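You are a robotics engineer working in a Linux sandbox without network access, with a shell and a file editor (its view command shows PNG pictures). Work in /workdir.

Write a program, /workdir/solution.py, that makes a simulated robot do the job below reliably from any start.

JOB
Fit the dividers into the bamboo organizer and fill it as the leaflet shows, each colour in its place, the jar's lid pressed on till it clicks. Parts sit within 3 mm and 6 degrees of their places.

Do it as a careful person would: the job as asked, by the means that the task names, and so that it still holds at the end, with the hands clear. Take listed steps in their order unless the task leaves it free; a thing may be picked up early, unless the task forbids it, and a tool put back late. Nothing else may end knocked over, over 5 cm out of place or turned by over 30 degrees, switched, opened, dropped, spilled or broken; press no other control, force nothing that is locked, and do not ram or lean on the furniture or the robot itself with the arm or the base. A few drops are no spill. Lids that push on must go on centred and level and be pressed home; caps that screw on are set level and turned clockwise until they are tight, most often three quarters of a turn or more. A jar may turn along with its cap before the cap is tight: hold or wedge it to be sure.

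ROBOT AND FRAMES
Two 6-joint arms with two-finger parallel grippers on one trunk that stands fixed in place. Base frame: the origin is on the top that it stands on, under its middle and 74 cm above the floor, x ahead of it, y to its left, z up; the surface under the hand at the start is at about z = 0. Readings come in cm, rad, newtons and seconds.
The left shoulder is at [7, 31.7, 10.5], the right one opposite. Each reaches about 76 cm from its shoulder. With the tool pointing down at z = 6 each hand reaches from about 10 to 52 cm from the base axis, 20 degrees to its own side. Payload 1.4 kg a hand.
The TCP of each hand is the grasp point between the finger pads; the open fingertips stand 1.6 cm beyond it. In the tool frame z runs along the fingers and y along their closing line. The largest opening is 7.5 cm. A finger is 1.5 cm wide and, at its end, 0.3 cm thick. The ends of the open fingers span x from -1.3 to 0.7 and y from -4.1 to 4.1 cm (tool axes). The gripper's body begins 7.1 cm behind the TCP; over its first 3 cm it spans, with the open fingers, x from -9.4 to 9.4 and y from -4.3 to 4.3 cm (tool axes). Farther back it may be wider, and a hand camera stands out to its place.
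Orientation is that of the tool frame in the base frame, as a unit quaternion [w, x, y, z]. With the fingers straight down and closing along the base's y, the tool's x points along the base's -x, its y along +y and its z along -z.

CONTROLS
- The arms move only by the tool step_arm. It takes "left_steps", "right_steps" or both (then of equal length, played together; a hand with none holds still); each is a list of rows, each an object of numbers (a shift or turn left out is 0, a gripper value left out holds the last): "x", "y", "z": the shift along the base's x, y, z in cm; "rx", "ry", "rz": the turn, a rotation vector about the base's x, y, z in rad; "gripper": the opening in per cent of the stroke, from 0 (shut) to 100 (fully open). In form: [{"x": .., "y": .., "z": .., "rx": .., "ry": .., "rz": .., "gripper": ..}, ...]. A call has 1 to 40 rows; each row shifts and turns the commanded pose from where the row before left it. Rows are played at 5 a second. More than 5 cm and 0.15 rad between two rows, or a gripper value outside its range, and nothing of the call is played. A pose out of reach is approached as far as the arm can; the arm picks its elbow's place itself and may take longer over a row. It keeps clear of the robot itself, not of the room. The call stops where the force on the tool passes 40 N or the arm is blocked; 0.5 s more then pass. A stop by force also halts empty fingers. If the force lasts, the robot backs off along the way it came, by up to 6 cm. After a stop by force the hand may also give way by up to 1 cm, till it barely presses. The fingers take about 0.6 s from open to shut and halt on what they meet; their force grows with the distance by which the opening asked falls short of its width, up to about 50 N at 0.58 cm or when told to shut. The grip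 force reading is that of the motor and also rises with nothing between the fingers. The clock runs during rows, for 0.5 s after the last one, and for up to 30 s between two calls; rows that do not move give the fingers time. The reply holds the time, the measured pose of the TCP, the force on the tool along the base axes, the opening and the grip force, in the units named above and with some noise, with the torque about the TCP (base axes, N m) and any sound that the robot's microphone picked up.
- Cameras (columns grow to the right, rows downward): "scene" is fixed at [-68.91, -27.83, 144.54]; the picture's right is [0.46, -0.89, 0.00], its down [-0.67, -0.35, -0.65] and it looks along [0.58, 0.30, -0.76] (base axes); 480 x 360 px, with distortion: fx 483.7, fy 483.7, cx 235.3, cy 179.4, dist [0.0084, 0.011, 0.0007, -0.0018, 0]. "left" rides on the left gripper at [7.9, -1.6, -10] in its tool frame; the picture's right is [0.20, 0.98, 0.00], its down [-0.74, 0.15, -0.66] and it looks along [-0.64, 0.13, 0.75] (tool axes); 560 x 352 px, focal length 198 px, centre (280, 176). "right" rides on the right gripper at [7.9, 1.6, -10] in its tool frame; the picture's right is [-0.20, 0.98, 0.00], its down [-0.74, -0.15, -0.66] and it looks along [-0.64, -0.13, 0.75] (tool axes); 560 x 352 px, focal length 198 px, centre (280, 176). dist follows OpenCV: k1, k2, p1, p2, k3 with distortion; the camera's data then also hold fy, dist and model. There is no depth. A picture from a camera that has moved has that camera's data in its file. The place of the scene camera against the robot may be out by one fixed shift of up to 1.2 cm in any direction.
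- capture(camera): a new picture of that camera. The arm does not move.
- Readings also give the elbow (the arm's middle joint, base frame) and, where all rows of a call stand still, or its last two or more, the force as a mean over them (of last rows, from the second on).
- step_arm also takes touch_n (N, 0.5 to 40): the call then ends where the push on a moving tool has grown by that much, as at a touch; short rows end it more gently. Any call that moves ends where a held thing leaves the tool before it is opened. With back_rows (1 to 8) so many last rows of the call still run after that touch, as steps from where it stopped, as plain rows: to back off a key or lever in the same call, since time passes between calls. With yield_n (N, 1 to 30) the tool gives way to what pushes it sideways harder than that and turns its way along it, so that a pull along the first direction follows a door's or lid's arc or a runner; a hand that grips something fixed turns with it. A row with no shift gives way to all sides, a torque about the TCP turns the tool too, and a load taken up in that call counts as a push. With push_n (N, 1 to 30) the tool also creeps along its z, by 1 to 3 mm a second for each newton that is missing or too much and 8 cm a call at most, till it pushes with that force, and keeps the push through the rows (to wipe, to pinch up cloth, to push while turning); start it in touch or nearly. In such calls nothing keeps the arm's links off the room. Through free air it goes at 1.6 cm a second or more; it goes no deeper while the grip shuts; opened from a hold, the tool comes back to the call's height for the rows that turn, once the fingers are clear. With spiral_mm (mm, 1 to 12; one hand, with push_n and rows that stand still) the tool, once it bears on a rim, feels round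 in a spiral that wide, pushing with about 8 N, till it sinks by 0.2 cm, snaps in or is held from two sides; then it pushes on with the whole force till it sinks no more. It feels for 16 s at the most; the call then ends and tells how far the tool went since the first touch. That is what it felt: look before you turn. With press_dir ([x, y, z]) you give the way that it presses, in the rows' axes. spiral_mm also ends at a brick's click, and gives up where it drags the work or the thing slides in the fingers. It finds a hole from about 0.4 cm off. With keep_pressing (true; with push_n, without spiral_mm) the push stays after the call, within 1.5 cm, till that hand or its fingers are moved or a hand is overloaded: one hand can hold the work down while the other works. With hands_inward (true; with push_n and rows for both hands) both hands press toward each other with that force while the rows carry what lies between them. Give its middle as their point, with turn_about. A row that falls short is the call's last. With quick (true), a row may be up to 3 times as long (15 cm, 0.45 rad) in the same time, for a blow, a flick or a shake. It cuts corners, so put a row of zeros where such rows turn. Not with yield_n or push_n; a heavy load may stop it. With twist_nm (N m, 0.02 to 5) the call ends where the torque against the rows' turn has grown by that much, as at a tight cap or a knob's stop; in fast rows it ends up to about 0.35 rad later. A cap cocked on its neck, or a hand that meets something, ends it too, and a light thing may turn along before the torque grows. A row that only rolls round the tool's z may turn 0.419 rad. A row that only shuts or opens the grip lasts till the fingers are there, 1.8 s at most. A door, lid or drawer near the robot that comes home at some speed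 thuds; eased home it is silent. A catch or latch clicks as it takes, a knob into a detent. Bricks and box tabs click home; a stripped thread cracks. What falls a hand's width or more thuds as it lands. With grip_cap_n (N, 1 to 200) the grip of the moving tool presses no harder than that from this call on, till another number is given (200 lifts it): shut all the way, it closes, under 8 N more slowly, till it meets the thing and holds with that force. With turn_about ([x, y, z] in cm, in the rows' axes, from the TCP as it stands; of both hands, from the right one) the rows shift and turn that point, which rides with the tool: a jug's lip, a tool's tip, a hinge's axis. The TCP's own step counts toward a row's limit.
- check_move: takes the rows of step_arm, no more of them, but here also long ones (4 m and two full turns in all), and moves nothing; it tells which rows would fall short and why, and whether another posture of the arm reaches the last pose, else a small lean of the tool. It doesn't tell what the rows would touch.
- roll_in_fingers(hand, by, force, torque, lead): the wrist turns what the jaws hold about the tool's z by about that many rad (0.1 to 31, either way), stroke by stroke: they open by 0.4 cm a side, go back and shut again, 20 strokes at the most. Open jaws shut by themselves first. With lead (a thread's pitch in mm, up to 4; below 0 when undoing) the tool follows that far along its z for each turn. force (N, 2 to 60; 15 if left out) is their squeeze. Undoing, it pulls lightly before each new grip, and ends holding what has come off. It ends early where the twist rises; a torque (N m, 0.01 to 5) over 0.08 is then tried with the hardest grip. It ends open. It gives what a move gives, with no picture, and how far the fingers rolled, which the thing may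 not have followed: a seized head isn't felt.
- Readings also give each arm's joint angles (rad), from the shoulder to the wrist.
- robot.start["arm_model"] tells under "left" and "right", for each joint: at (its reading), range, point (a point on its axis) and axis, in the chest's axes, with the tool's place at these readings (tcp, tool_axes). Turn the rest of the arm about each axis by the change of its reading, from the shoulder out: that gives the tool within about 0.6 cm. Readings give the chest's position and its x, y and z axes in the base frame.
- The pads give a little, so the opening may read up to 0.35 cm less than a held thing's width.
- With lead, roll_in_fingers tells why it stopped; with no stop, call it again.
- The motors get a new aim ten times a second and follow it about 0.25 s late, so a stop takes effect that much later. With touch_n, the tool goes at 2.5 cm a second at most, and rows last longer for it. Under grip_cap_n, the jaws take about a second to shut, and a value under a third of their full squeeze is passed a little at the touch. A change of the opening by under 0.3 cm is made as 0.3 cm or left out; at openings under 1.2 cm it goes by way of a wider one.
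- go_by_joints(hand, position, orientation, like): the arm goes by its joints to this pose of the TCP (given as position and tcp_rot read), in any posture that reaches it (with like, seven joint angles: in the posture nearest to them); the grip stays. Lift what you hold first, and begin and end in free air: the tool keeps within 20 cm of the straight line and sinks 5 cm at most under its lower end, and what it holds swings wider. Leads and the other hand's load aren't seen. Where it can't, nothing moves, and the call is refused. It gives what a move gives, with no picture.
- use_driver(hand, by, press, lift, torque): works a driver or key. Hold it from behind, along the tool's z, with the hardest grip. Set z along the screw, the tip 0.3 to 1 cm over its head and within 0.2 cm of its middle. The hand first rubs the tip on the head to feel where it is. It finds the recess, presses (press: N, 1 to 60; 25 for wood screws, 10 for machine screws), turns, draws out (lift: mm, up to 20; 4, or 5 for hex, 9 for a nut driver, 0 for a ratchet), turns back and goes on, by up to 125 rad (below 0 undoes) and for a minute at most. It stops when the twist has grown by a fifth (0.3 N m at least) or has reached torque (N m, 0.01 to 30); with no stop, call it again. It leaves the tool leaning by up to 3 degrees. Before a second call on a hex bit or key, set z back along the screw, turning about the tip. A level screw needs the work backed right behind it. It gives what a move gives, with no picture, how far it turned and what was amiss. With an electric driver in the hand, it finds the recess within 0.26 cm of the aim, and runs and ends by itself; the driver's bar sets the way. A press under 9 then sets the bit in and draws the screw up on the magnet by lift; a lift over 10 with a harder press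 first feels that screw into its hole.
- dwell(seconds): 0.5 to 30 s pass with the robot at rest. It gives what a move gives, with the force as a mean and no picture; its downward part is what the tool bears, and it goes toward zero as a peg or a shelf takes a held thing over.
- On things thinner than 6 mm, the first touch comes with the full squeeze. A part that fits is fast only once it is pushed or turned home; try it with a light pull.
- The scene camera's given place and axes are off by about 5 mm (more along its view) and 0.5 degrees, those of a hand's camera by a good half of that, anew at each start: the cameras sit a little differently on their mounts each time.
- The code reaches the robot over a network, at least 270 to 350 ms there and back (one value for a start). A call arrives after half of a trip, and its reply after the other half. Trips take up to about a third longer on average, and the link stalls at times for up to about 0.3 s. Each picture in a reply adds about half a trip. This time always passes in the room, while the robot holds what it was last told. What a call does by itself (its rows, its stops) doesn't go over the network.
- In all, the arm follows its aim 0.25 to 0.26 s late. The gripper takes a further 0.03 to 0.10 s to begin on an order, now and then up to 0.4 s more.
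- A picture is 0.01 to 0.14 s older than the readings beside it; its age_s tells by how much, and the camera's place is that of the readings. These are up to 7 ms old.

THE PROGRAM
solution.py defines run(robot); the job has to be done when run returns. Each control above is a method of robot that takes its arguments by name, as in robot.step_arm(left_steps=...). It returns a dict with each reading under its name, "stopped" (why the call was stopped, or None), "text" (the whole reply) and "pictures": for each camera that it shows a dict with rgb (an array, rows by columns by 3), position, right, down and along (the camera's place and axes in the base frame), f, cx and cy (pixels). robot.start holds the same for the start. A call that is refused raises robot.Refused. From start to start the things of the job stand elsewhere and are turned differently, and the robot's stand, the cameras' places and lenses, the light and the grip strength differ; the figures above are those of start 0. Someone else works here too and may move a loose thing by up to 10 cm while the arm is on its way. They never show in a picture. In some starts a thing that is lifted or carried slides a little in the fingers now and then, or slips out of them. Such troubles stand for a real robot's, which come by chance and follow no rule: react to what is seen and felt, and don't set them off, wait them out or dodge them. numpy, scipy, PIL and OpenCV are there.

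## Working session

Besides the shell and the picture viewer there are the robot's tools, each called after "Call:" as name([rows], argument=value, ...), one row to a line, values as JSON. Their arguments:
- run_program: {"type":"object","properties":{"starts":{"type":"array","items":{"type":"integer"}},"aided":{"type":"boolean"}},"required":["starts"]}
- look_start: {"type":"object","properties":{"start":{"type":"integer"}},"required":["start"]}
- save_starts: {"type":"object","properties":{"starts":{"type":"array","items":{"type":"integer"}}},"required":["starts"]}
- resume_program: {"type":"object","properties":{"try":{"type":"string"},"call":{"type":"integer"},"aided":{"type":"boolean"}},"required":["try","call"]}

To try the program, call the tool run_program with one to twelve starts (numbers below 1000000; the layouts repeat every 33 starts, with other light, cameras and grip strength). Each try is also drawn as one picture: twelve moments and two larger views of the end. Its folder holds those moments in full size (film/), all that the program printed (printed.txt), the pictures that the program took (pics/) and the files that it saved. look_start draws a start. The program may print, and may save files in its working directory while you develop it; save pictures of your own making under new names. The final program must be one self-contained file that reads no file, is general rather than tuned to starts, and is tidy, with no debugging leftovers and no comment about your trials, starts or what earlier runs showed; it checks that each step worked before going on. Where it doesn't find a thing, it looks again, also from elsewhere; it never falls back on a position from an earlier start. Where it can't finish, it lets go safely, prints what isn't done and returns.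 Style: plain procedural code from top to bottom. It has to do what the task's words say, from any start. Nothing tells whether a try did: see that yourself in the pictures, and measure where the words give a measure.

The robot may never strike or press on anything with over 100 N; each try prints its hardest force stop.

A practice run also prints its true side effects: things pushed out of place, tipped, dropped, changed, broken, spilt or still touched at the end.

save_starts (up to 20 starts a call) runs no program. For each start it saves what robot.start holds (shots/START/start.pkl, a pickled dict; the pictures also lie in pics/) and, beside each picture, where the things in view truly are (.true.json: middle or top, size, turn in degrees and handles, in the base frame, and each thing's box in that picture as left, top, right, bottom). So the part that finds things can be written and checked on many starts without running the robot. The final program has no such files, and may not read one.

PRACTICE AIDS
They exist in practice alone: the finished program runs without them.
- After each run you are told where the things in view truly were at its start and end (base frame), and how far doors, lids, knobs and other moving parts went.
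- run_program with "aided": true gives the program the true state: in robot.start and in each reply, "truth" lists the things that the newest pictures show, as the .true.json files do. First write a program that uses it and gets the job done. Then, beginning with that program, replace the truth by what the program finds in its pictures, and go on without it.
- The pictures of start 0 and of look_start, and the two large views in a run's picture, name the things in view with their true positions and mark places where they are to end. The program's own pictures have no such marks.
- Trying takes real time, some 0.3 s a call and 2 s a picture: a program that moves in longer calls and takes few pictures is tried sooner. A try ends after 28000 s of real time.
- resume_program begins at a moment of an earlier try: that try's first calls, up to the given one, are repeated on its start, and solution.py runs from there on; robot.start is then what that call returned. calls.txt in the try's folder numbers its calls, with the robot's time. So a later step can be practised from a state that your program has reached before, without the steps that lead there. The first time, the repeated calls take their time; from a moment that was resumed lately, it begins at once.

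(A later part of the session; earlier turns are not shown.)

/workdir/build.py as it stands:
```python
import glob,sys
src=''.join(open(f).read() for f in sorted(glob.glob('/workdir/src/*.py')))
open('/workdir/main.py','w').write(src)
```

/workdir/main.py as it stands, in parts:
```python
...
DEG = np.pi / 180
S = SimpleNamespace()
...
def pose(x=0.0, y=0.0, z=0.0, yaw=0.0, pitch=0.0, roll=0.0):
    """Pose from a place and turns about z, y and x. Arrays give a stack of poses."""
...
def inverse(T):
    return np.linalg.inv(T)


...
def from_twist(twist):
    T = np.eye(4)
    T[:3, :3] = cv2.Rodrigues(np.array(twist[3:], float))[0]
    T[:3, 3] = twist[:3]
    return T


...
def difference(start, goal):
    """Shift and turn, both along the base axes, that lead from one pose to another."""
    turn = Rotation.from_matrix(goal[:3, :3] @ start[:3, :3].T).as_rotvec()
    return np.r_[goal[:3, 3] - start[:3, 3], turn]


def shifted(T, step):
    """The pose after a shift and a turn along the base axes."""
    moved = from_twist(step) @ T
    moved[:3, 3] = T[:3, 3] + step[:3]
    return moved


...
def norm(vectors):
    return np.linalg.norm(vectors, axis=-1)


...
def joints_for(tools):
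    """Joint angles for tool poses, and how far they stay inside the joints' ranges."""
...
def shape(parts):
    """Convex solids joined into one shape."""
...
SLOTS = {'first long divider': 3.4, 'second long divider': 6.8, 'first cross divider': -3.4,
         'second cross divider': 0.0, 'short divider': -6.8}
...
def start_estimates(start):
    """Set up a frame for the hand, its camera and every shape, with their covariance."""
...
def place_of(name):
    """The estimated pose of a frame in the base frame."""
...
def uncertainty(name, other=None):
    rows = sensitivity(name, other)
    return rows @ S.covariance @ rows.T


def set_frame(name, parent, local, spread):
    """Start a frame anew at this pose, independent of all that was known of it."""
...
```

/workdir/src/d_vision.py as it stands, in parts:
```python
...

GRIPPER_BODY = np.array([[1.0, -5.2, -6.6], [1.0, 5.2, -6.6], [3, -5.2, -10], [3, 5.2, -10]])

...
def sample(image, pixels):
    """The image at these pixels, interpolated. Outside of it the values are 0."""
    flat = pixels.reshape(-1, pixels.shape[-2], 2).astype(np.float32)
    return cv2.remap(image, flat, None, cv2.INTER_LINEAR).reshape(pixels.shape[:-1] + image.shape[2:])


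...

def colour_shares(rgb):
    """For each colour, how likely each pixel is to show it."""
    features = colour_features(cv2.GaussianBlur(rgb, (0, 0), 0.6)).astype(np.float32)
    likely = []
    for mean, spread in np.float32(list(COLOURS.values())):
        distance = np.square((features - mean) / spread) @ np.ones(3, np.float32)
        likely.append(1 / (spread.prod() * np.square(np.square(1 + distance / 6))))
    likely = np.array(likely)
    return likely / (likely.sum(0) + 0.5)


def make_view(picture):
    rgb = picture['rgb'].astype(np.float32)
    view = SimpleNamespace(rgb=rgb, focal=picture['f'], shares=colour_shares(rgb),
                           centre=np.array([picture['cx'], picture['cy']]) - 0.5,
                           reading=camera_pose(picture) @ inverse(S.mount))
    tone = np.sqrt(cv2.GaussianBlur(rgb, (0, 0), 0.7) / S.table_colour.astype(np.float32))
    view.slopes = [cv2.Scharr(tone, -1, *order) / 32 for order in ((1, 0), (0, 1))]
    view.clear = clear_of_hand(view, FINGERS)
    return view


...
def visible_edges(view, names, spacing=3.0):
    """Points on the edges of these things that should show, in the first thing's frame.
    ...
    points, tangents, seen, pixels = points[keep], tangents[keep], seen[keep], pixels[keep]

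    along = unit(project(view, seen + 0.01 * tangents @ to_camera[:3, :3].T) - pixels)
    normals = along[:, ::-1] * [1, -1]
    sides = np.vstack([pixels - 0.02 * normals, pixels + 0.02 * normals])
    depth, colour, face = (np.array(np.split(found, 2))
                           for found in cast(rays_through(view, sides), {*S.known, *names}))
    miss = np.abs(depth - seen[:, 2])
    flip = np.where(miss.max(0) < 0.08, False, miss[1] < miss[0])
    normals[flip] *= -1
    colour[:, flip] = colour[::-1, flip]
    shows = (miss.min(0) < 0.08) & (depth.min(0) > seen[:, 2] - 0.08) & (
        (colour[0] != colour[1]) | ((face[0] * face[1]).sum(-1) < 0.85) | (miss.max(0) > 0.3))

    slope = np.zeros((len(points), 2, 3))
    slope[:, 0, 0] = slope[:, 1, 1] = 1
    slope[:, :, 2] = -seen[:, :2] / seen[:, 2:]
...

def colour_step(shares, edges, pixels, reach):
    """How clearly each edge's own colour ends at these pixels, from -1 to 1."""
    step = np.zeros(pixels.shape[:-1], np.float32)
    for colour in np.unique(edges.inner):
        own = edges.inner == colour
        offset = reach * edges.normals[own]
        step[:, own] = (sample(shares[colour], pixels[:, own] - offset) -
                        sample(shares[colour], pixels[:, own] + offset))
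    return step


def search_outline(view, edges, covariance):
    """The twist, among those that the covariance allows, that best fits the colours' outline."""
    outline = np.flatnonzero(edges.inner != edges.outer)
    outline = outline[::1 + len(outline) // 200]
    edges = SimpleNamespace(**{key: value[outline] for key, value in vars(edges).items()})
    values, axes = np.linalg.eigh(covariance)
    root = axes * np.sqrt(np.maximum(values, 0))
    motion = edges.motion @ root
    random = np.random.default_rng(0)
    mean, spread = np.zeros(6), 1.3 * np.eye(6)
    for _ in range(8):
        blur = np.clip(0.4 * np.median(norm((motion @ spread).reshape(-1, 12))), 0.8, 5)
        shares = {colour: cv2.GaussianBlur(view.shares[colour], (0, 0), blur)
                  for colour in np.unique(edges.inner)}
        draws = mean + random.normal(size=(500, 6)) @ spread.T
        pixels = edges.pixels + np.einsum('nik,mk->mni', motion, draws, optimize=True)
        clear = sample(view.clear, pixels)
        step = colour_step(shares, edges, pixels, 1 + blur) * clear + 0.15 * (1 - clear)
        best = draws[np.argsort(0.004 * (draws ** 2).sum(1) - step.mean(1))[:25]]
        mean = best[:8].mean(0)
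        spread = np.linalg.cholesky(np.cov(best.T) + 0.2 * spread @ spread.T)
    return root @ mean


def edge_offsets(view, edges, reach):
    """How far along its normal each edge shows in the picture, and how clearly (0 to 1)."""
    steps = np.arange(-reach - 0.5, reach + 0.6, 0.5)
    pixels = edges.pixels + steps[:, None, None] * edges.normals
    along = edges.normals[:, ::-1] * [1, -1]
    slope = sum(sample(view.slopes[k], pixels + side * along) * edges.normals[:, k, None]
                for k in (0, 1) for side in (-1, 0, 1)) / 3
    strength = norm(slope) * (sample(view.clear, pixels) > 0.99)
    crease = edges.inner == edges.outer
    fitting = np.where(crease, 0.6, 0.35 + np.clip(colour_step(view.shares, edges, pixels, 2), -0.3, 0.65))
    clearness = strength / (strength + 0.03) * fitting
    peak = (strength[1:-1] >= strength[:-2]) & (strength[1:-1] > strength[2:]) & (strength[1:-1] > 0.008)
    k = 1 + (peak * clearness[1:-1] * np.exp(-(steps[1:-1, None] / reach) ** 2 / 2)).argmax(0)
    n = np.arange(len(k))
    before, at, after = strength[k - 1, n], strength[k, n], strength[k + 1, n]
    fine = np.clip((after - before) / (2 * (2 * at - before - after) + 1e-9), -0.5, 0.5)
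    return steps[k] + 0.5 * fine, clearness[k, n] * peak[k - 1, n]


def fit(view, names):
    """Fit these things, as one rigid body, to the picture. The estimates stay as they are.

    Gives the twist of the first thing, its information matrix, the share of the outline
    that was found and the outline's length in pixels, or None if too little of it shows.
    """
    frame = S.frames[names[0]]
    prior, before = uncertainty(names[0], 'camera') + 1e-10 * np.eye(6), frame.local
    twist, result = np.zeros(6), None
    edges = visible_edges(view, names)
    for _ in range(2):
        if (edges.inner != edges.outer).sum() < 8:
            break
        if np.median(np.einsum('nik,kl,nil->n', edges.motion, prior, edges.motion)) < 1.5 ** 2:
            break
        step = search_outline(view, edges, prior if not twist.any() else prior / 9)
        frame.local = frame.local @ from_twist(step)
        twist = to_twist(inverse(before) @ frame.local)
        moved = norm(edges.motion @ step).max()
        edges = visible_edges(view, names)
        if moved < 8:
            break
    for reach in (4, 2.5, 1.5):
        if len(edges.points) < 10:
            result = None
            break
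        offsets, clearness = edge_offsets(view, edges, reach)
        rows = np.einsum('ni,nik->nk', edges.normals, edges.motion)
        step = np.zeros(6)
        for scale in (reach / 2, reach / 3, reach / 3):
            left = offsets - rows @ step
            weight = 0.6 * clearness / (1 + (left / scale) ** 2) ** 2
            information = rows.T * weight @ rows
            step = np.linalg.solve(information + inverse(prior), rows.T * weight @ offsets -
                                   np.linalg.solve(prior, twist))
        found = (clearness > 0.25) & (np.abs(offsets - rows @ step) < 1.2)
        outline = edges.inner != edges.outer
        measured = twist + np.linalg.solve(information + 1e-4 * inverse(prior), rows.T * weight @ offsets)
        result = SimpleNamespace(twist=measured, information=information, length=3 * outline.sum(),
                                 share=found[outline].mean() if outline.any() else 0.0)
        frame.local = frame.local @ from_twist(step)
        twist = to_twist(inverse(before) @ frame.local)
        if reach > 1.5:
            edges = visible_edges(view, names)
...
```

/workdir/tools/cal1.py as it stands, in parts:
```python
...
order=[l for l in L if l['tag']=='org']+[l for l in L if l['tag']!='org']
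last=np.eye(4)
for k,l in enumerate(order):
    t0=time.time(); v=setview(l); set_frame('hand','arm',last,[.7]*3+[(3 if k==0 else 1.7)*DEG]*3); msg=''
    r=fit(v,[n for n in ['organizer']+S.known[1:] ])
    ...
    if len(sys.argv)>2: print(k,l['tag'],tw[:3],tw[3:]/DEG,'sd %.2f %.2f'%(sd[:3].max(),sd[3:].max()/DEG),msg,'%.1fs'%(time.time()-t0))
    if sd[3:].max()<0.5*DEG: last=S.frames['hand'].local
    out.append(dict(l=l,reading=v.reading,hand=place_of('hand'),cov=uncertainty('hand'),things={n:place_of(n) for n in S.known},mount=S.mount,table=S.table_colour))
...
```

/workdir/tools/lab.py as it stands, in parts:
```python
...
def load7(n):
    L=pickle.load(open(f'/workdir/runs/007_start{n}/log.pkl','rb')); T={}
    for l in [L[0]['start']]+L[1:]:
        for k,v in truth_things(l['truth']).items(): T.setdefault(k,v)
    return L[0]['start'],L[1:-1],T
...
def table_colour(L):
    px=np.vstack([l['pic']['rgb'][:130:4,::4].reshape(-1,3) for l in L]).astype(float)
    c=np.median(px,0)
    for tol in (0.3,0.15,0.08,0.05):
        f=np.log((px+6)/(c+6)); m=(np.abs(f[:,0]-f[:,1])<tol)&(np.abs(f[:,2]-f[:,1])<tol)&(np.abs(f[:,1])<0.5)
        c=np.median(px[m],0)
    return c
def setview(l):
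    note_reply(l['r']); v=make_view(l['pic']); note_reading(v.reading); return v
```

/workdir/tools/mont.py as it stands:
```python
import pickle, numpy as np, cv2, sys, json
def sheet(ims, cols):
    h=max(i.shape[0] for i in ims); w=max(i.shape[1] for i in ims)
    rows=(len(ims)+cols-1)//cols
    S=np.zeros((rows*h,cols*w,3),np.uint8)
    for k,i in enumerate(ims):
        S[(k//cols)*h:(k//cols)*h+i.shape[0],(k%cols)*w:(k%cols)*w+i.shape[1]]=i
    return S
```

View /workdir/v/a.png

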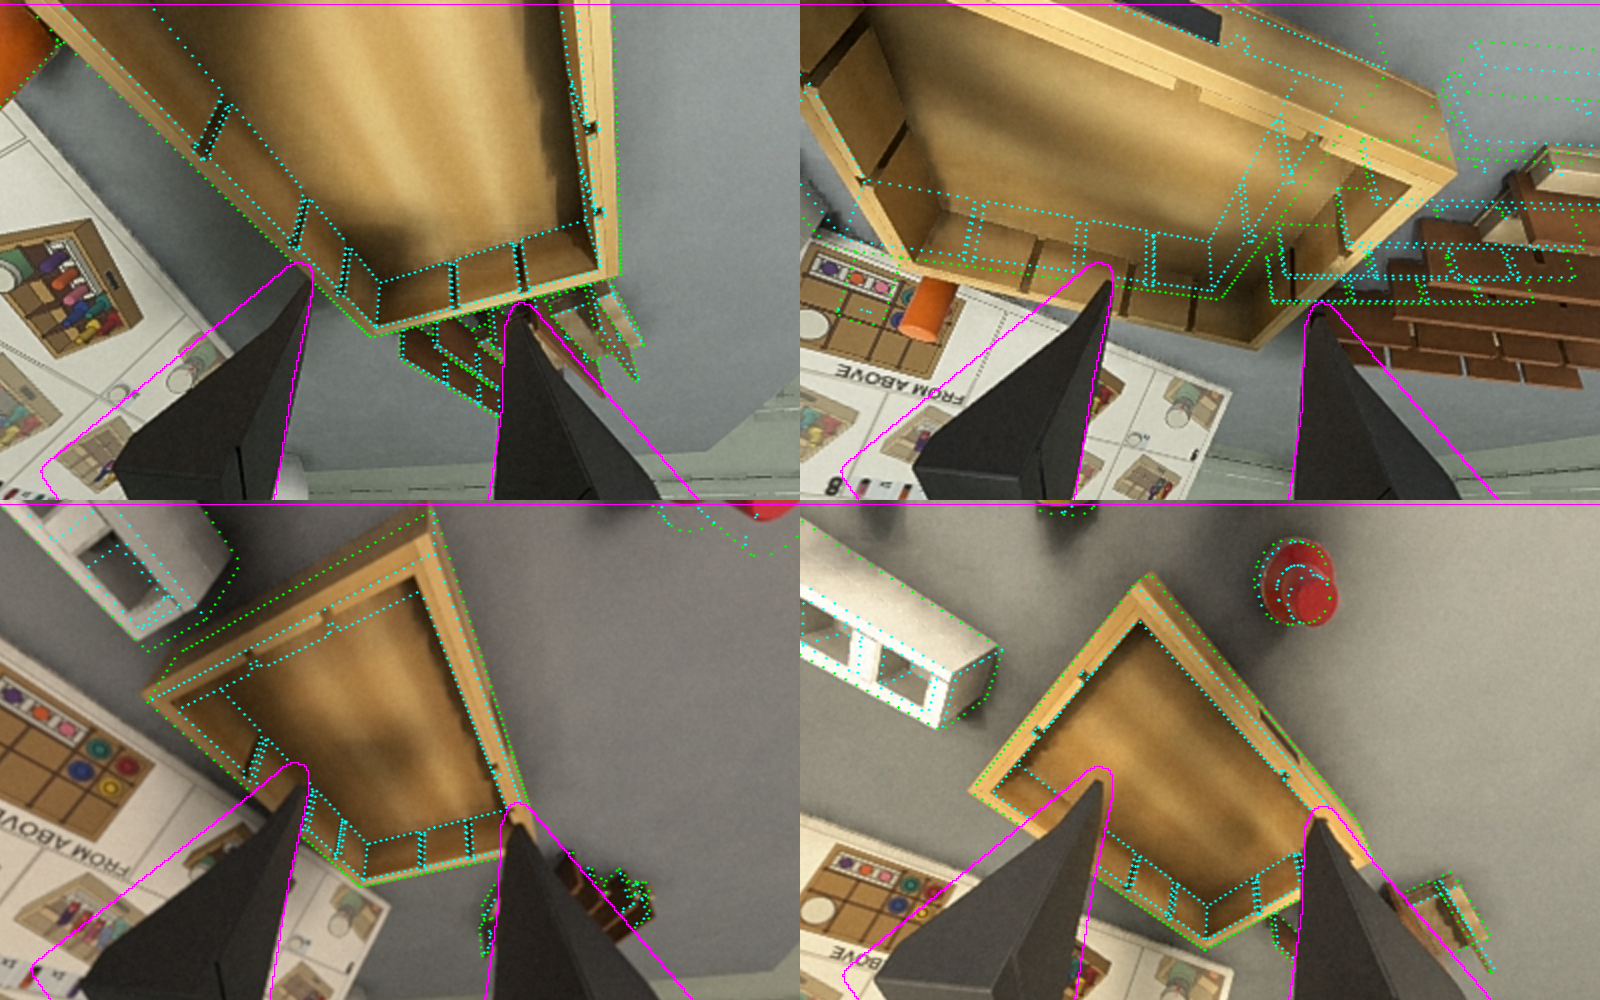

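```bash
cd /workdir && python3 - <<'EOF'
s=open('src/d_vision.py').read()
a=s.index("def fit(view, names):")
s=s[:a]+'''def fit(view, names):
    """Fit these things, as one rigid body, to the picture. The estimates stay as they are.

    Gives the twist of the first thing, its information matrix, the share of the outline
    that was found and the outline's length in pixels, or None if too little of it shows.
    """
    frame = S.frames[names[0]]
    prior, before = uncertainty(names[0], 'camera') + 1e-10 * np.eye(6), frame.local
    twist = np.zeros(6)
    edges = visible_edges(view, names)
    if len(edges.points) < 10:
        return None
    doubt = np.sqrt(np.einsum('nik,kl,nil->n', edges.motion, prior, edges.motion).mean())
    reaches = [reach for reach in (14, 10, 7, 5) if reach < 2.5 * doubt] + [4, 2.5, 1.5]
    if doubt > 2.5 and (edges.inner != edges.outer).sum() >= 8:
        twist = search_outline(view, edges, prior)
    for reach in reaches:
        frame.local = before @ from_twist(twist)
        edges = visible_edges(view, names)
        frame.local = before
        if len(edges.points) < 10:
            return None
        offsets, clearness = edge_offsets(view, edges, reach)
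        rows = np.einsum('ni,nik->nk', edges.normals, edges.motion)
        offsets, better = offsets + rows @ twist, twist
        for scale in (reach, reach / 1.5, reach / 2, reach / 2):
            weight = 0.6 * clearness / (1 + ((offsets - rows @ better) / scale) ** 2) ** 2
            information, pull = rows.T * weight @ rows, rows.T * weight @ offsets
            better = np.linalg.solve(information + inverse(prior), pull)
        twist = better
    found = (clearness > 0.2) & (np.abs(offsets - rows @ twist) < 1.2)
    outline = edges.inner != edges.outer
    return SimpleNamespace(twist=np.linalg.solve(information + 1e-4 * inverse(prior), pull),
                           information=information, length=3 * outline.sum(),
                           share=found[outline].mean() if outline.any() else 0.0)
'''
s=s.replace("""    fitting = np.where(crease, 0.6, 0.35 + np.clip(colour_step(view.shares, edges, pixels, 2), -0.3, 0.65))
""","""    ending = colour_step(view.shares, edges, pixels, 2)
    if reach > 4:
        fitting = np.where(crease, 0, np.clip(ending, 0, 1))
    else:
        fitting = np.where(crease, 0.6, 0.35 + np.clip(ending, -0.3, 0.65))
""")
s=s.replace("for _ in range(8):\n        blur","for _ in range(5):\n        blur")
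open('src/d_vision.py','w').write(s)
s=open('tools/cal1.py').read()
s=s.replace("set_frame('hand','arm',last,","A=pose(yaw=-joints_for(v.reading)[0][0])[:3,:3]; set_frame('hand','arm',inverse(v.reading)@shifted(v.reading,np.r_[A@last[:3],A@last[3:]]),")
s=s.replace("last=np.eye(4)","last=np.zeros(6)").replace("last=S.frames['hand'].local","last=(difference(v.reading,place_of('hand')).reshape(2,3)@A).ravel()").replace("1.7)","1.0)")
open('tools/cal1.py','w').write(s)
EOF
python3 build.py; cd tools; export OMP_NUM_THREADS=1 OPENBLAS_NUM_THREADS=1; (for s in 1 4 13; do python3 cal1.py $s v > ../v/l$s.txt; done & for s in 19 21 35; do python3 cal1.py $s v > ../v/l$s.txt; done; wait); cut -c1-200 ../v/l35.txt; grep -c '!' ../v/l*.txt; grep -h '!' ../v/l1.txt ../v/l13.txt | cut -c1-220
```

```text
[149. 155. 152.]
0 org [1.28 0.26 0.35] [-2.76  5.03  1.75] sd 0.08 0.32  orga:0.80 rack:0.67 oran:0.38! 0.4s
1 org [-0.78  0.24 -1.47] [-2.49  0.96  1.29] sd 0.11 0.32  orga:0.69 rack:0.67 stan:0.61 red :0.46! oran:0.44! 0.4s
2 org [-0.86  0.67 -1.28] [-0.21  2.64  1.33] sd 0.70 1.00  orga:0.36! rack:0.12! oran:0.25! 0.6s
3 org [-1.63  0.95 -1.98] [-1.88  0.11  1.49] sd 0.06 0.27  orga:0.66 rack:0.85 stan:0.88 oran:0.88 0.5s
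4 org [-1.37  2.32 -2.76] [-2.82  0.45  1.64] sd 0.15 0.57  orga:0.80 rack:0.19! red :0.04! 0.4s
5 org [-2.34 -0.6  -1.27] [ 0.27 -2.35  0.46] sd 0.70 1.00  orga:0.40! rack:0.33! red :0.33! 0.5s
6 org [ 1.19  0.55 -0.55] [-1.    0.75  1.14] sd 0.09 0.53  orga:0.36! rack:0.27! stan:0.39! red :0.60 teal:0.57 pink:0.48! oran:0.50! purp:0.65 0.6s
7 org [-1.84  0.84 -1.83] [-1.81 -0.91  1.29] sd 0.70 1.00  orga:0.53! rack:0.16! 0.5s
8 first [ 2.3  -0.46 -1.  ] [-2.37  3.26  2.02] sd 0.32 0.48  orga:0.71 teal:0.03! 0.3s
9 rack [ 2.17  1.03 -1.84] [-2.55  3.82  0.98] sd 0.18 0.47  orga:0.92 rack:0.22! 0.4s
10 rack [ 2.04  0.36 -1.13] [-2.76  3.72  0.79] sd 0.14 0.45  orga:0.92 rack:0.25! 0.4s
11 rack [ 1.73 -1.   -1.25] [-0.69  4.63 -0.5 ] sd 0.70 1.00  orga:0.10! rack:0.11! 0.5s
12 rack [0.85 0.26 0.15] [-2.3   2.19  2.72] sd 0.05 0.20  orga:1.00 rack:0.90 0.4s
13 items [-1.06  0.9  -1.09] [-0.78  0.83  3.12] sd 0.19 0.52  orga:0.51! rack:0.64 stan:0.39! red :0.90 teal:0.33! pink:0.80 oran:0.08! purp:0.42! 0.5s
14 items [ 0.98  0.81 -0.4 ] [-1.8   4.39  1.33] sd 0.05 0.17  orga:0.73 rack:1.00 stan:1.00 red :0.94 teal:0.85 pink:0.79 oran:0.79 purp:0.76 0.4s
15 items [ 1.4   1.06 -0.26] [-1.65  4.59  1.43] sd 0.04 0.16  orga:0.97 rack:0.93 stan:0.90 jar:0.43! red :0.27! teal:0.97 pink:0.79 oran:0.88 purp:0.86 lid:0.96 0.5s
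16 items [ 0.37  0.84 -0.83] [-3.89  5.46  3.21] sd 0.10 0.42  all 0.75 orga:0.32! stan:0.04! jar:0.26! red :0.09! teal:0.12! yell:0.30! pink:0.22! oran:0.22! purp:0.18! lid:0.12! 0.4s
17 items [2.18 1.84 1.09] [-4.55  7.85  1.85] sd 0.58 0.93  stan:0.74 jar:0.16! red :0.00! yell:0.22! blue:0.44! pink:0.54! purp:0.17! 0.4s
18 items [ 1.38  1.14 -0.62] [-1.36  3.62  1.38] sd 0.08 0.26  orga:0.59 rack:0.91 stan:0.53! jar:0.79 red :0.68 teal:0.52! yell:0.88 blue:0.53! pink:0.59 oran:0.72 purp:0.39! lid:0.16! 0.5s
19 items [ 1.36  0.38 -0.73] [0.75 3.74 0.86] sd 0.04 0.18  orga:0.59 rack:0.79 jar:0.84 red :0.83 teal:0.76 yell:0.84 blue:0.67 pink:0.70 purp:0.84 0.5s
20 items [ 0.19  0.44 -0.61] [-3.68  2.23  1.32] sd 0.07 0.19  orga:0.98 red :0.84 teal:0.84 yell:1.00 pink:0.85 oran:0.77 purp:0.92 0.3s
21 items [ 0.34 -0.93 -0.9 ] [-1.68  4.52 -0.15] sd 0.29 0.51  all 0.72 orga:0.71 stan:0.00! red :0.18! yell:0.21! pink:0.32! oran:0.72 purp:0.34! 0.3s
22 items [-0.25  0.69 -0.1 ] [-4.9   0.11  2.05] sd 0.04 0.15  orga:0.97 stan:1.00 red :0.93 teal:0.79 yell:0.90 pink:0.79 oran:0.78 purp:0.87 0.4s
../v/l1.txt:14
../v/l13.txt:12
../v/l19.txt:12
../v/l21.txt:12
../v/l35.txt:17
../v/l4.txt:11
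1 org [ 0.25  0.58 -0.46] [ 2.02  5.96 -2.15] sd 0.10 0.34  all 0.74 orga:0.68 rack:0.63 stan:0.37! red :0.30! 0.3s
2 org [ 1.42 -0.44 -0.14] [ 3.17  0.96 -4.63] sd 0.08 0.24  orga:0.62 rack:0.07! stan:0.73 yell:0.19! oran:0.46! 0.5s
3 org [ 0.76 -0.97 -0.23] [ 1.85 -1.7  -4.71] sd 0.06 0.26  orga:0.74 rack:0.00! jar:0.79 red :0.15! yell:0.26! blue:0.48! pink:0.00! oran:0.84 0.4s
4 org [0.82 0.12 0.04] [ 1.2   3.75 -3.62] sd 0.06 0.20  orga:0.76 rack:0.23! stan:0.90 0.4s
5 org [-0.51  0.53  0.41] [-2.15  5.32 -2.76] sd 0.08 0.37  all 0.67 orga:0.95 rack:0.63 red :0.12! 0.3s
6 org [-1.22 -0.33  0.86] [-5.13  1.96 -2.12] sd 0.09 0.46  orga:0.79 rack:0.50! red :0.08! teal:0.07! pink:0.19! 0.4s
7 org [-0.56  0.32  1.49] [-4.2   4.54  0.22] sd 0.09 0.37  orga:0.72 rack:0.51! red :0.15! 0.3s
11 rack [ 0.4  -0.61 -0.05] [ 0.85  4.83 -5.07] sd 0.24 0.74  all 0.56 orga:0.47! rack:0.46! 0.2s
16 items [1.03 0.85 0.35] [ 0.7   5.05 -3.04] sd 0.04 0.20  orga:0.95 rack:0.82 stan:1.00 oran:0.73 purp:0.55! lid:0.71 0.4s
18 items [ 1.76  1.76 -0.28] [-1.94  5.38 -3.24] sd 0.08 0.36  all 0.67 orga:0.39! rack:0.20! stan:0.70 jar:0.19! red :0.07! yell:0.08! pink:0.05! oran:0.18! purp:0.56 lid:0.57 0.3s
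19 items [ 0.57  0.97 -1.94] [-0.    5.54 -3.82] sd 0.17 0.31  orga:0.91 rack:0.72 stan:0.15! jar:0.47! red :0.15! teal:0.61 yell:0.06! blue:0.06! pink:0.11! oran:0.04! purp:0.04! 0.4s
20 items [ 1.77  0.54 -1.26] [ 1.49  5.13 -2.93] sd 0.22 0.35  orga:0.90 rack:0.66 stan:0.10! jar:0.12! red :0.03! yell:0.22! blue:0.15! pink:0.29! oran:0.07! 0.4s
21 items [ 1.07  0.14 -0.17] [ 2.84  4.23 -3.72] sd 0.04 0.17  orga:0.65 rack:0.52! stan:0.96 jar:0.90 red :0.72 yell:0.69 blue:0.67 pink:0.67 0.4s
23 items [ 0.07  0.09 -0.12] [ 1.22  4.6  -3.48] sd 0.08 0.21  orga:0.47! rack:0.96 stan:0.97 red :0.84 yell:0.93 pink:0.80 oran:0.80 purp:0.60 0.4s
1 org [ 0.04 -0.04 -1.07] [-1.05 -2.44  1.  ] sd 0.11 0.28  all 0.76 orga:0.51! rack:0.73 stan:0.77 red :0.36! pink:0.86 0.4s
2 org [-0.79 -0.26 -0.46] [-3.76  0.27  0.67] sd 0.05 0.18  all 0.62 orga:0.77 rack:0.76 stan:0.35! pink:0.22! 0.5s
3 org [ 0.35 -0.21 -0.89] [-3.62 -0.15  2.49] sd 0.05 0.19  orga:0.75 rack:0.73 stan:0.62 teal:0.26! yell:0.21! blue:0.44! oran:0.03! purp:0.33! 0.5s
5 org [-0.24  0.04 -0.53] [ 1.76 -2.59  0.23] sd 0.08 0.34  orga:0.89 rack:0.70 red :0.08! 0.4s
6 org [-0.23 -0.49 -0.4 ] [ 2.56 -1.16  0.14] sd 0.06 0.27  orga:0.61 rack:0.59 red :0.03! 0.4s
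11 rack [ 0.68  0.46 -2.25] [-0.92 -3.87  0.85] sd 0.16 0.67  all 0.95 orga:1.00 rack:0.40! 0.3s
12 rack [ 0.35  0.54 -3.86] [-1.26 -2.72  1.03] sd 0.22 0.73  all 0.60 rack:0.28! 0.3s
15 items [-0.45  0.42 -0.39] [-0.89 -2.87  0.98] sd 0.07 0.30  all 0.59 orga:0.73 rack:0.43! stan:0.62 pink:0.07! oran:0.26! 0.3s
18 items [ 0.22 -3.11  0.54] [-2.39 -1.08  0.41] sd 0.14 0.29  all 0.64 orga:0.74 rack:0.65 stan:0.06! jar:0.18! blue:0.07! pink:0.03! lid:0.00! 0.4s
19 items [-0.33 -2.6   0.21] [-1.54 -1.42  0.14] sd 0.15 0.30  orga:0.63 rack:0.85 stan:0.24! jar:0.29! teal:0.40! yell:0.00! blue:0.03! pink:0.33! purp:0.03! lid:0.06! 0.5s
21 items [ 0.19  0.06 -0.27] [-2.64 -4.04  1.16] sd 0.08 0.34  all 0.67 orga:0.46! rack:0.67 stan:0.23! jar:0.82 teal:0.06! yell:0.13! blue:0.51! pink:0.29! oran:0.14! purp:0.16! 0.4s
22 items [ 0.43 -0.32 -0.29] [ 1.41 -3.05  1.01] sd 0.07 0.22  orga:0.98 rack:0.81 stan:1.00 red :0.61 teal:0.68 pink:0.54! oran:0.93 0.4s
```

```bash
cd /workdir && python3 - <<'EOF'
s=open('src/d_vision.py').read()
s=s.replace("""    frame = S.frames[names[0]]
    prior, before = uncertainty(names[0], 'camera') + 1e-10 * np.eye(6), frame.local
""","""    prior = uncertainty(names[0], 'camera') + 1e-10 * np.eye(6)
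""")
s=s.replace("""        frame.local = before @ from_twist(twist)
        edges = visible_edges(view, names)
        frame.local = before
""","""        edges = edges_after(view, names, twist)
""")
s=s.replace('''def colour_step(''','''def edges_after(view, names, twist):
    """The visible edges if these things were moved together by the first one's twist."""
    move = place_of(names[0]) @ from_twist(twist) @ inverse(place_of(names[0]))
    before = {name: S.frames[name].local for name in names if S.frames[name].parent not in names}
    for name, local in before.items():
        S.frames[name].local = local @ inverse(place_of(name)) @ move @ place_of(name)
    edges = visible_edges(view, names)
    for name, local in before.items():
        S.frames[name].local = local
    return edges


def colour_step(''')
s=s.replace("np.where(miss.max(0) < 0.08, False, miss[1] < miss[0])","np.where(miss.max(0) < 0.08, colour[1] > colour[0], miss[1] < miss[0])")
open('src/d_vision.py','w').write(s)
EOF
python3 build.py; cd tools; cat >> lab.py <<'EOF'
PAL=np.array([(90,90,90),(255,255,255),(0,0,0),(230,180,90),(250,240,190),(120,50,20),(255,0,0),(0,200,200),(255,255,0),(0,0,255),(255,130,200),(255,120,0),(150,0,200),(0,220,0)],float)[:,::-1]
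def classes(v): return np.einsum('cyx,ck->yxk',v.shares,PAL).astype(np.uint8)
def debug_fit(v,names):
    ims=[]; orig=M.edge_offsets
    def eo(view,e,reach):
        o,c=orig(view,e,reach); im=view.rgb[...,::-1].astype(np.uint8).copy()
        for p,n,a,b in zip(e.pixels,e.normals,o,c):
            if b>0.02: cv2.line(im,tuple((p*16).astype(int)),tuple(((p+n*a)*16).astype(int)),(0,int(255*min(1,2*b)),int(255*(1-min(1,2*b)))),1,cv2.LINE_AA,4)
            cv2.circle(im,tuple(p.round().astype(int)),0,(255,0,0),-1)
        cv2.putText(im,str(reach),(5,20),0,0.6,(0,0,255),2); ims.append(im[:260]); return o,c
    M.edge_offsets=eo; r=fit(v,names); M.edge_offsets=orig
    cv2.imwrite('/workdir/v/a.png',sheet([classes(v)[:260]]+ims,3)); return r
EOF
cat > t2.py <<'EOF'
from lab import *
start,L,T=load7(35); start_estimates(start); S.table_colour=table_colour(L)
for n,P in T.items():
    if 'divider' in n: set_frame(n,'rack',pose(0,SLOTS[n],0.5),[.1,.03,.01,.01,.001,.002])
    else: set_frame(n,None,P,[.04,.04,.001,1e-4,1e-4,0.3*DEG])
    S.known.append(n)
l=[l for l in L if l['tag']=='org'][0]
v=setview(l); S.covariance[:6,:6]=0;set_frame('hand','arm',np.eye(4),[.7]*3+[3*DEG]*3)
print(debug_fit(v,['organizer']).share)
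EOF
python3 t2.py
```

```text
0.7862595419847328
```

View /workdir/v/a.png

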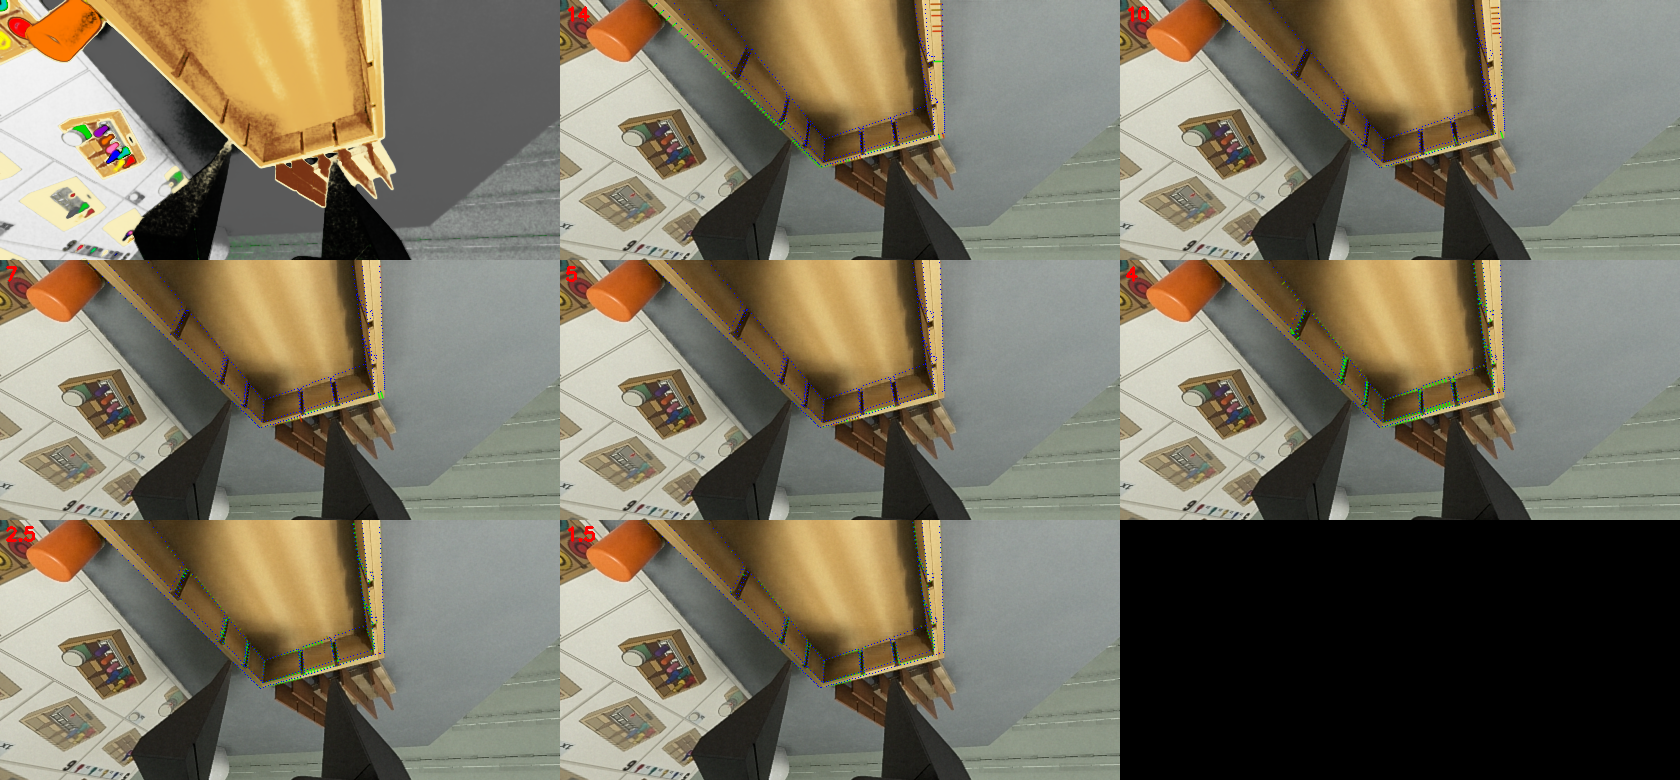

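```bash
cd /workdir && python3 - <<'EOF'
s=open('src/d_vision.py').read()
a=s.index("def colour_step(")
s=s[:a]+'''def colour_share(view, inner, outer):
    """How likely each pixel is to show one colour rather than the other or the background."""
    if (inner, outer) not in view.shares:
        rivals = {outer, 0, 1, 2} - {inner}
        total = view.likely[inner] + sum(view.likely[rival] for rival in rivals) + 0.3
        view.shares[inner, outer] = view.likely[inner] / total
    return view.shares[inner, outer]


def colour_step(view, edges, pixels, reach):
    """How clearly each edge's own colour ends at these pixels, from -1 to 1."""
    step = np.zeros(pixels.shape[:-1], np.float32)
    for inner, outer in set(zip(edges.inner, edges.outer)):
        own = (edges.inner == inner) & (edges.outer == outer)
        share, offset = colour_share(view, inner, outer), reach * edges.normals[own]
        step[:, own] = sample(share, pixels[:, own] - offset) - sample(share, pixels[:, own] + offset)
    return step


def search_outline(view, edges, prior):
    """The twist, among those that the prior allows, that best fits the colours' outline."""
    outline = np.flatnonzero(edges.inner != edges.outer)
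    outline = outline[::1 + len(outline) // 200]
    edges = SimpleNamespace(**{key: value[outline] for key, value in vars(edges).items()})
    metric = np.einsum('nik,nil->kl', edges.motion, edges.motion) / len(outline)
    random = np.random.default_rng(0)
    best = np.zeros((1, 6))
    for size in (40, 10, 6, 3):
        spread = np.linalg.cholesky(inverse(inverse(2 * prior) + metric / size ** 2))
        draws = np.vstack([best, np.resize(best, (600, 6)) + random.normal(size=(600, 6)) @ spread.T])
        pixels = edges.pixels + np.einsum('nik,mk->mni', edges.motion, draws, optimize=True)
        clear = sample(view.clear, pixels)
        step = sum(colour_step(view, edges, pixels, reach) for reach in (2, 4, 7)) / 3
        score = (step * clear + 0.15 * (1 - clear)).mean(1)
        best = draws[np.argsort(0.004 * (draws @ inverse(prior) * draws).sum(1) - score)[:6]]
    return best[0]


def edge_peaks(view, edges, reach):
    """The clearest steps in the picture along each edge's normal: where, and how clear."""
    steps = np.arange(-reach - 0.5, reach + 0.6, 0.5)
    pixels = edges.pixels + steps[:, None, None] * edges.normals
    along = edges.normals[:, ::-1] * [1, -1]
    slope = sum(sample(view.slopes[k], pixels + side * along) * edges.normals[:, k, None]
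                for k in (0, 1) for side in (-1, 0, 1)) / 3
    strength = norm(slope) * (sample(view.clear, pixels) > 0.99)
    fitting = np.where(edges.inner == edges.outer, 0.6,
                       0.3 + np.clip(colour_step(view, edges, pixels, 2), -0.25, 0.7))
    before, at, after = strength[:-2], strength[1:-1], strength[2:]
    clearness = fitting[1:-1] * at ** 2 / (at ** 2 + 0.025 ** 2) * ((at >= before) & (at > after))
    offsets = steps[1:-1, None] + 0.25 * (after - before) / np.maximum(2 * at - before - after, 1e-9)
    order = np.argsort(-clearness, 0)[:4]
    return np.take_along_axis(offsets, order, 0), np.take_along_axis(clearness, order, 0)


def pull_to_peaks(rows, offsets, clearness, prior, twists, scales):
    """Let each twist settle on the peaks. Gives the best one with its normal equations."""
    for scale in scales:
        left = offsets - (twists @ rows.T)[:, None]
        near = clearness * np.exp(-0.5 * np.minimum(np.square(left / scale), 50))
        total = near.sum(1) + 0.08
        information = np.einsum('mn,nk,nl->mkl', EDGE_WEIGHT * near.sum(1) / total / scale ** 2,
                                rows, rows, optimize=True)
        pull = EDGE_WEIGHT * (near * offsets).sum(1) / total / scale ** 2 @ rows
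        score = EDGE_WEIGHT * np.log(total).sum(1) - 0.5 * (twists @ inverse(prior) * twists).sum(1)
        twists = np.linalg.solve(information + inverse(prior), pull[..., None])[..., 0]
    k = score.argmax()
    return twists[k], information[k], pull[k], near[k].max(0)


def fit(view, names):
    """Fit these things, as one rigid body, to the picture. The estimates stay as they are.

    Gives the twist of the first thing, its information matrix, the share of the outline
    that was found and the outline's length in pixels, or None if too little of it shows.
    """
    prior = uncertainty(names[0], 'camera') + 1e-10 * np.eye(6)
    twist, random = np.zeros(6), np.random.default_rng(0)
    edges = visible_edges(view, names)
    if len(edges.points) < 10:
        return None
    doubt = np.sqrt(np.einsum('nik,kl,nil->n', edges.motion, prior, edges.motion).mean())
    if doubt > 4 and (edges.inner != edges.outer).sum() >= 8:
        twist = search_outline(view, edges, prior)
    for reach, starts in [(12, 60)] * int(doubt > 2) + [(6, 30), (2.5, 1)]:
        if twist.any():
            edges = edges_after(view, names, twist)
        if len(edges.points) < 10:
            return None
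        offsets, clearness = edge_peaks(view, edges, reach)
        rows = np.einsum('ni,nik->nk', edges.normals, edges.motion)
        spread = inverse(inverse(2 * prior) + rows.T @ rows / len(rows) / (reach / 5) ** 2)
        twists = twist + random.normal(size=(starts, 6)) @ np.linalg.cholesky(spread).T
        twists[0] = twist
        scales = np.geomspace(max(reach / 4, 1), 0.7, 7)
        twist, information, pull, found = pull_to_peaks(rows, offsets + rows @ twist, clearness,
                                                        prior, twists, scales)
    outline = edges.inner != edges.outer
    return SimpleNamespace(twist=np.linalg.solve(information + 1e-4 * inverse(prior), pull),
                           information=information, length=3 * outline.sum(),
                           share=(found[outline] > 0.1).mean() if outline.any() else 0.0)
'''
s=s.replace("""def colour_shares(rgb):
    \"\"\"For each colour, how likely each pixel is to show it.\"\"\"""","""def colour_likelihoods(rgb):
    \"\"\"For each colour, how well each pixel agrees with it.\"\"\"""")
s=s.replace("""    likely = np.array(likely)
    return likely / (likely.sum(0) + 0.5)
""","""    return np.array(likely)
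""")
s=s.replace("shares=colour_shares(rgb),","likely=colour_likelihoods(rgb), shares={},")
s=s.replace("GRIPPER_BODY =","EDGE_WEIGHT = 0.2\nGRIPPER_BODY =")
open('src/d_vision.py','w').write(s)
s=open('tools/lab.py').read()
s=s.replace("v.shares,PAL","v.likely/(v.likely.sum(0)+0.5),PAL").replace("M.edge_offsets","M.edge_peaks").replace("zip(e.pixels,e.normals,o,c)","zip(e.pixels,e.normals,o[0],c[0])")
open('tools/lab.py','w').write(s)
EOF
python3 build.py; cd tools; export OMP_NUM_THREADS=1 OPENBLAS_NUM_THREADS=1; (for s in 1 4 13; do python3 cal1.py $s v > ../v/l$s.txt; done & for s in 19 21 35; do python3 cal1.py $s v > ../v/l$s.txt; done; wait); cut -c1-200 ../v/l35.txt; grep -c '!' ../v/l*.txt
```

```text
[149. 155. 152.]
0 org [1.6  0.47 0.21] [-1.39  3.93  1.32] sd 0.05 0.16  all 0.94 orga:1.00 rack:0.95 oran:0.87 0.3s
1 org [-0.54  0.35 -1.55] [-2.01  0.66  1.34] sd 0.05 0.16  all 0.93 orga:1.00 rack:0.92 stan:0.96 red :1.00 pink:0.94 oran:1.00 0.3s
2 org [-0.67  0.54 -1.44] [-0.13  2.08  1.38] sd 0.70 1.00  orga:0.25! rack:0.12! stan:0.44! oran:0.46! 0.6s
3 org [-1.5   0.91 -1.9 ] [-1.84 -0.52  1.36] sd 0.04 0.14  all 0.95 orga:0.99 rack:0.95 stan:0.91 oran:1.00 0.3s
4 org [0.61 0.8  0.47] [-3.12  1.9   1.92] sd 0.08 0.29  all 0.86 orga:0.49! rack:0.90 red :0.56 0.3s
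5 org [0.34 0.67 0.5 ] [-4.14  0.29  3.53] sd 0.03 0.12  all 0.86 orga:0.87 rack:0.90 red :0.92 0.3s
6 org [ 0.68  0.4  -0.45] [-1.92  4.2   1.38] sd 0.04 0.12  all 0.92 orga:1.00 rack:0.93 stan:1.00 red :1.00 teal:1.00 pink:0.74 oran:1.00 purp:0.81 0.3s
7 org [3.03 0.49 1.38] [-1.22  7.69  1.38] sd 0.03 0.13  all 0.93 orga:0.99 rack:0.89 oran:0.78 0.3s
8 first [ 0.66 -0.33 -0.18] [-0.92  3.98  0.99] sd 0.11 0.17  all 0.85 orga:1.00 red :1.00 teal:0.88 0.2s
9 rack [1.31 0.17 0.16] [-1.38  4.01  1.08] sd 0.04 0.13  all 0.96 orga:1.00 rack:0.94 0.3s
10 rack [1.44 0.11 0.23] [-1.21  4.09  1.21] sd 0.03 0.12  all 0.93 orga:1.00 rack:0.90 0.3s
11 rack [ 1.36 -0.52  0.12] [ 0.93  4.33 -0.3 ] sd 0.70 1.00  orga:0.18! rack:0.19! 0.4s
12 rack [0.86 0.21 0.14] [-2.44  2.26  2.64] sd 0.03 0.13  all 0.95 orga:1.00 rack:0.92 0.3s
13 items [-0.72  0.3  -1.63] [-1.73  0.73  1.2 ] sd 0.05 0.11  all 0.94 orga:0.95 rack:0.94 stan:0.91 red :1.00 teal:0.83 pink:0.97 oran:0.96 purp:0.94 0.4s
14 items [ 0.99  0.82 -0.37] [-1.7   4.22  1.31] sd 0.04 0.12  all 0.91 orga:0.99 rack:1.00 stan:1.00 red :1.00 teal:0.84 pink:0.81 oran:0.91 purp:0.89 0.4s
15 items [ 1.39  1.06 -0.25] [-1.64  4.53  1.42] sd 0.03 0.11  all 0.91 orga:0.92 rack:0.95 stan:0.94 red :0.53! teal:1.00 pink:0.85 oran:0.97 purp:0.98 lid:0.88 0.4s
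16 items [ 0.75  1.51 -0.18] [-3.72  3.24  1.91] sd 0.03 0.11  all 0.94 orga:1.00 stan:0.95 jar:0.91 red :1.00 teal:0.93 yell:0.92 pink:0.89 oran:0.95 purp:0.92 lid:0.95 0.3s
17 items [ 0.67  1.74 -0.48] [-3.62  3.29  1.19] sd 0.06 0.15  all 0.91 stan:0.83 jar:0.88 red :0.96 yell:0.90 blue:0.97 pink:0.96 purp:0.93 0.3s
18 items [ 1.18  1.1  -0.5 ] [-1.66  4.45  1.31] sd 0.04 0.12  all 0.92 orga:1.00 rack:0.88 stan:1.00 jar:0.92 red :0.87 teal:0.96 yell:0.93 blue:0.94 pink:0.90 oran:0.86 purp:0.76 lid:0.85 0.4s
19 items [ 1.3   0.46 -0.7 ] [0.88 4.02 1.01] sd 0.03 0.12  all 0.91 orga:0.97 rack:0.86 jar:0.87 red :1.00 teal:0.89 yell:0.98 blue:0.77 pink:0.76 purp:0.94 0.4s
20 items [ 0.17  0.43 -0.63] [-3.75  2.28  1.41] sd 0.05 0.13  all 0.97 orga:1.00 stan:1.00 red :0.94 teal:0.92 yell:0.93 pink:0.97 oran:0.94 purp:0.95 0.2s
21 items [ 0.47  0.15 -0.79] [-1.7   3.64  1.16] sd 0.08 0.16  all 0.97 orga:1.00 stan:1.00 red :1.00 teal:0.83 yell:0.97 pink:0.95 oran:0.96 purp:0.97 0.3s
22 items [-0.28  0.68 -0.09] [-4.86  0.18  2.07] sd 0.03 0.11  all 0.89 orga:1.00 stan:1.00 red :1.00 teal:0.84 yell:0.88 pink:0.83 oran:0.76 purp:1.00 0.3s
../v/l1.txt:2
../v/l13.txt:0
../v/l19.txt:6
../v/l21.txt:0
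../v/l35.txt:4
../v/l4.txt:1
```

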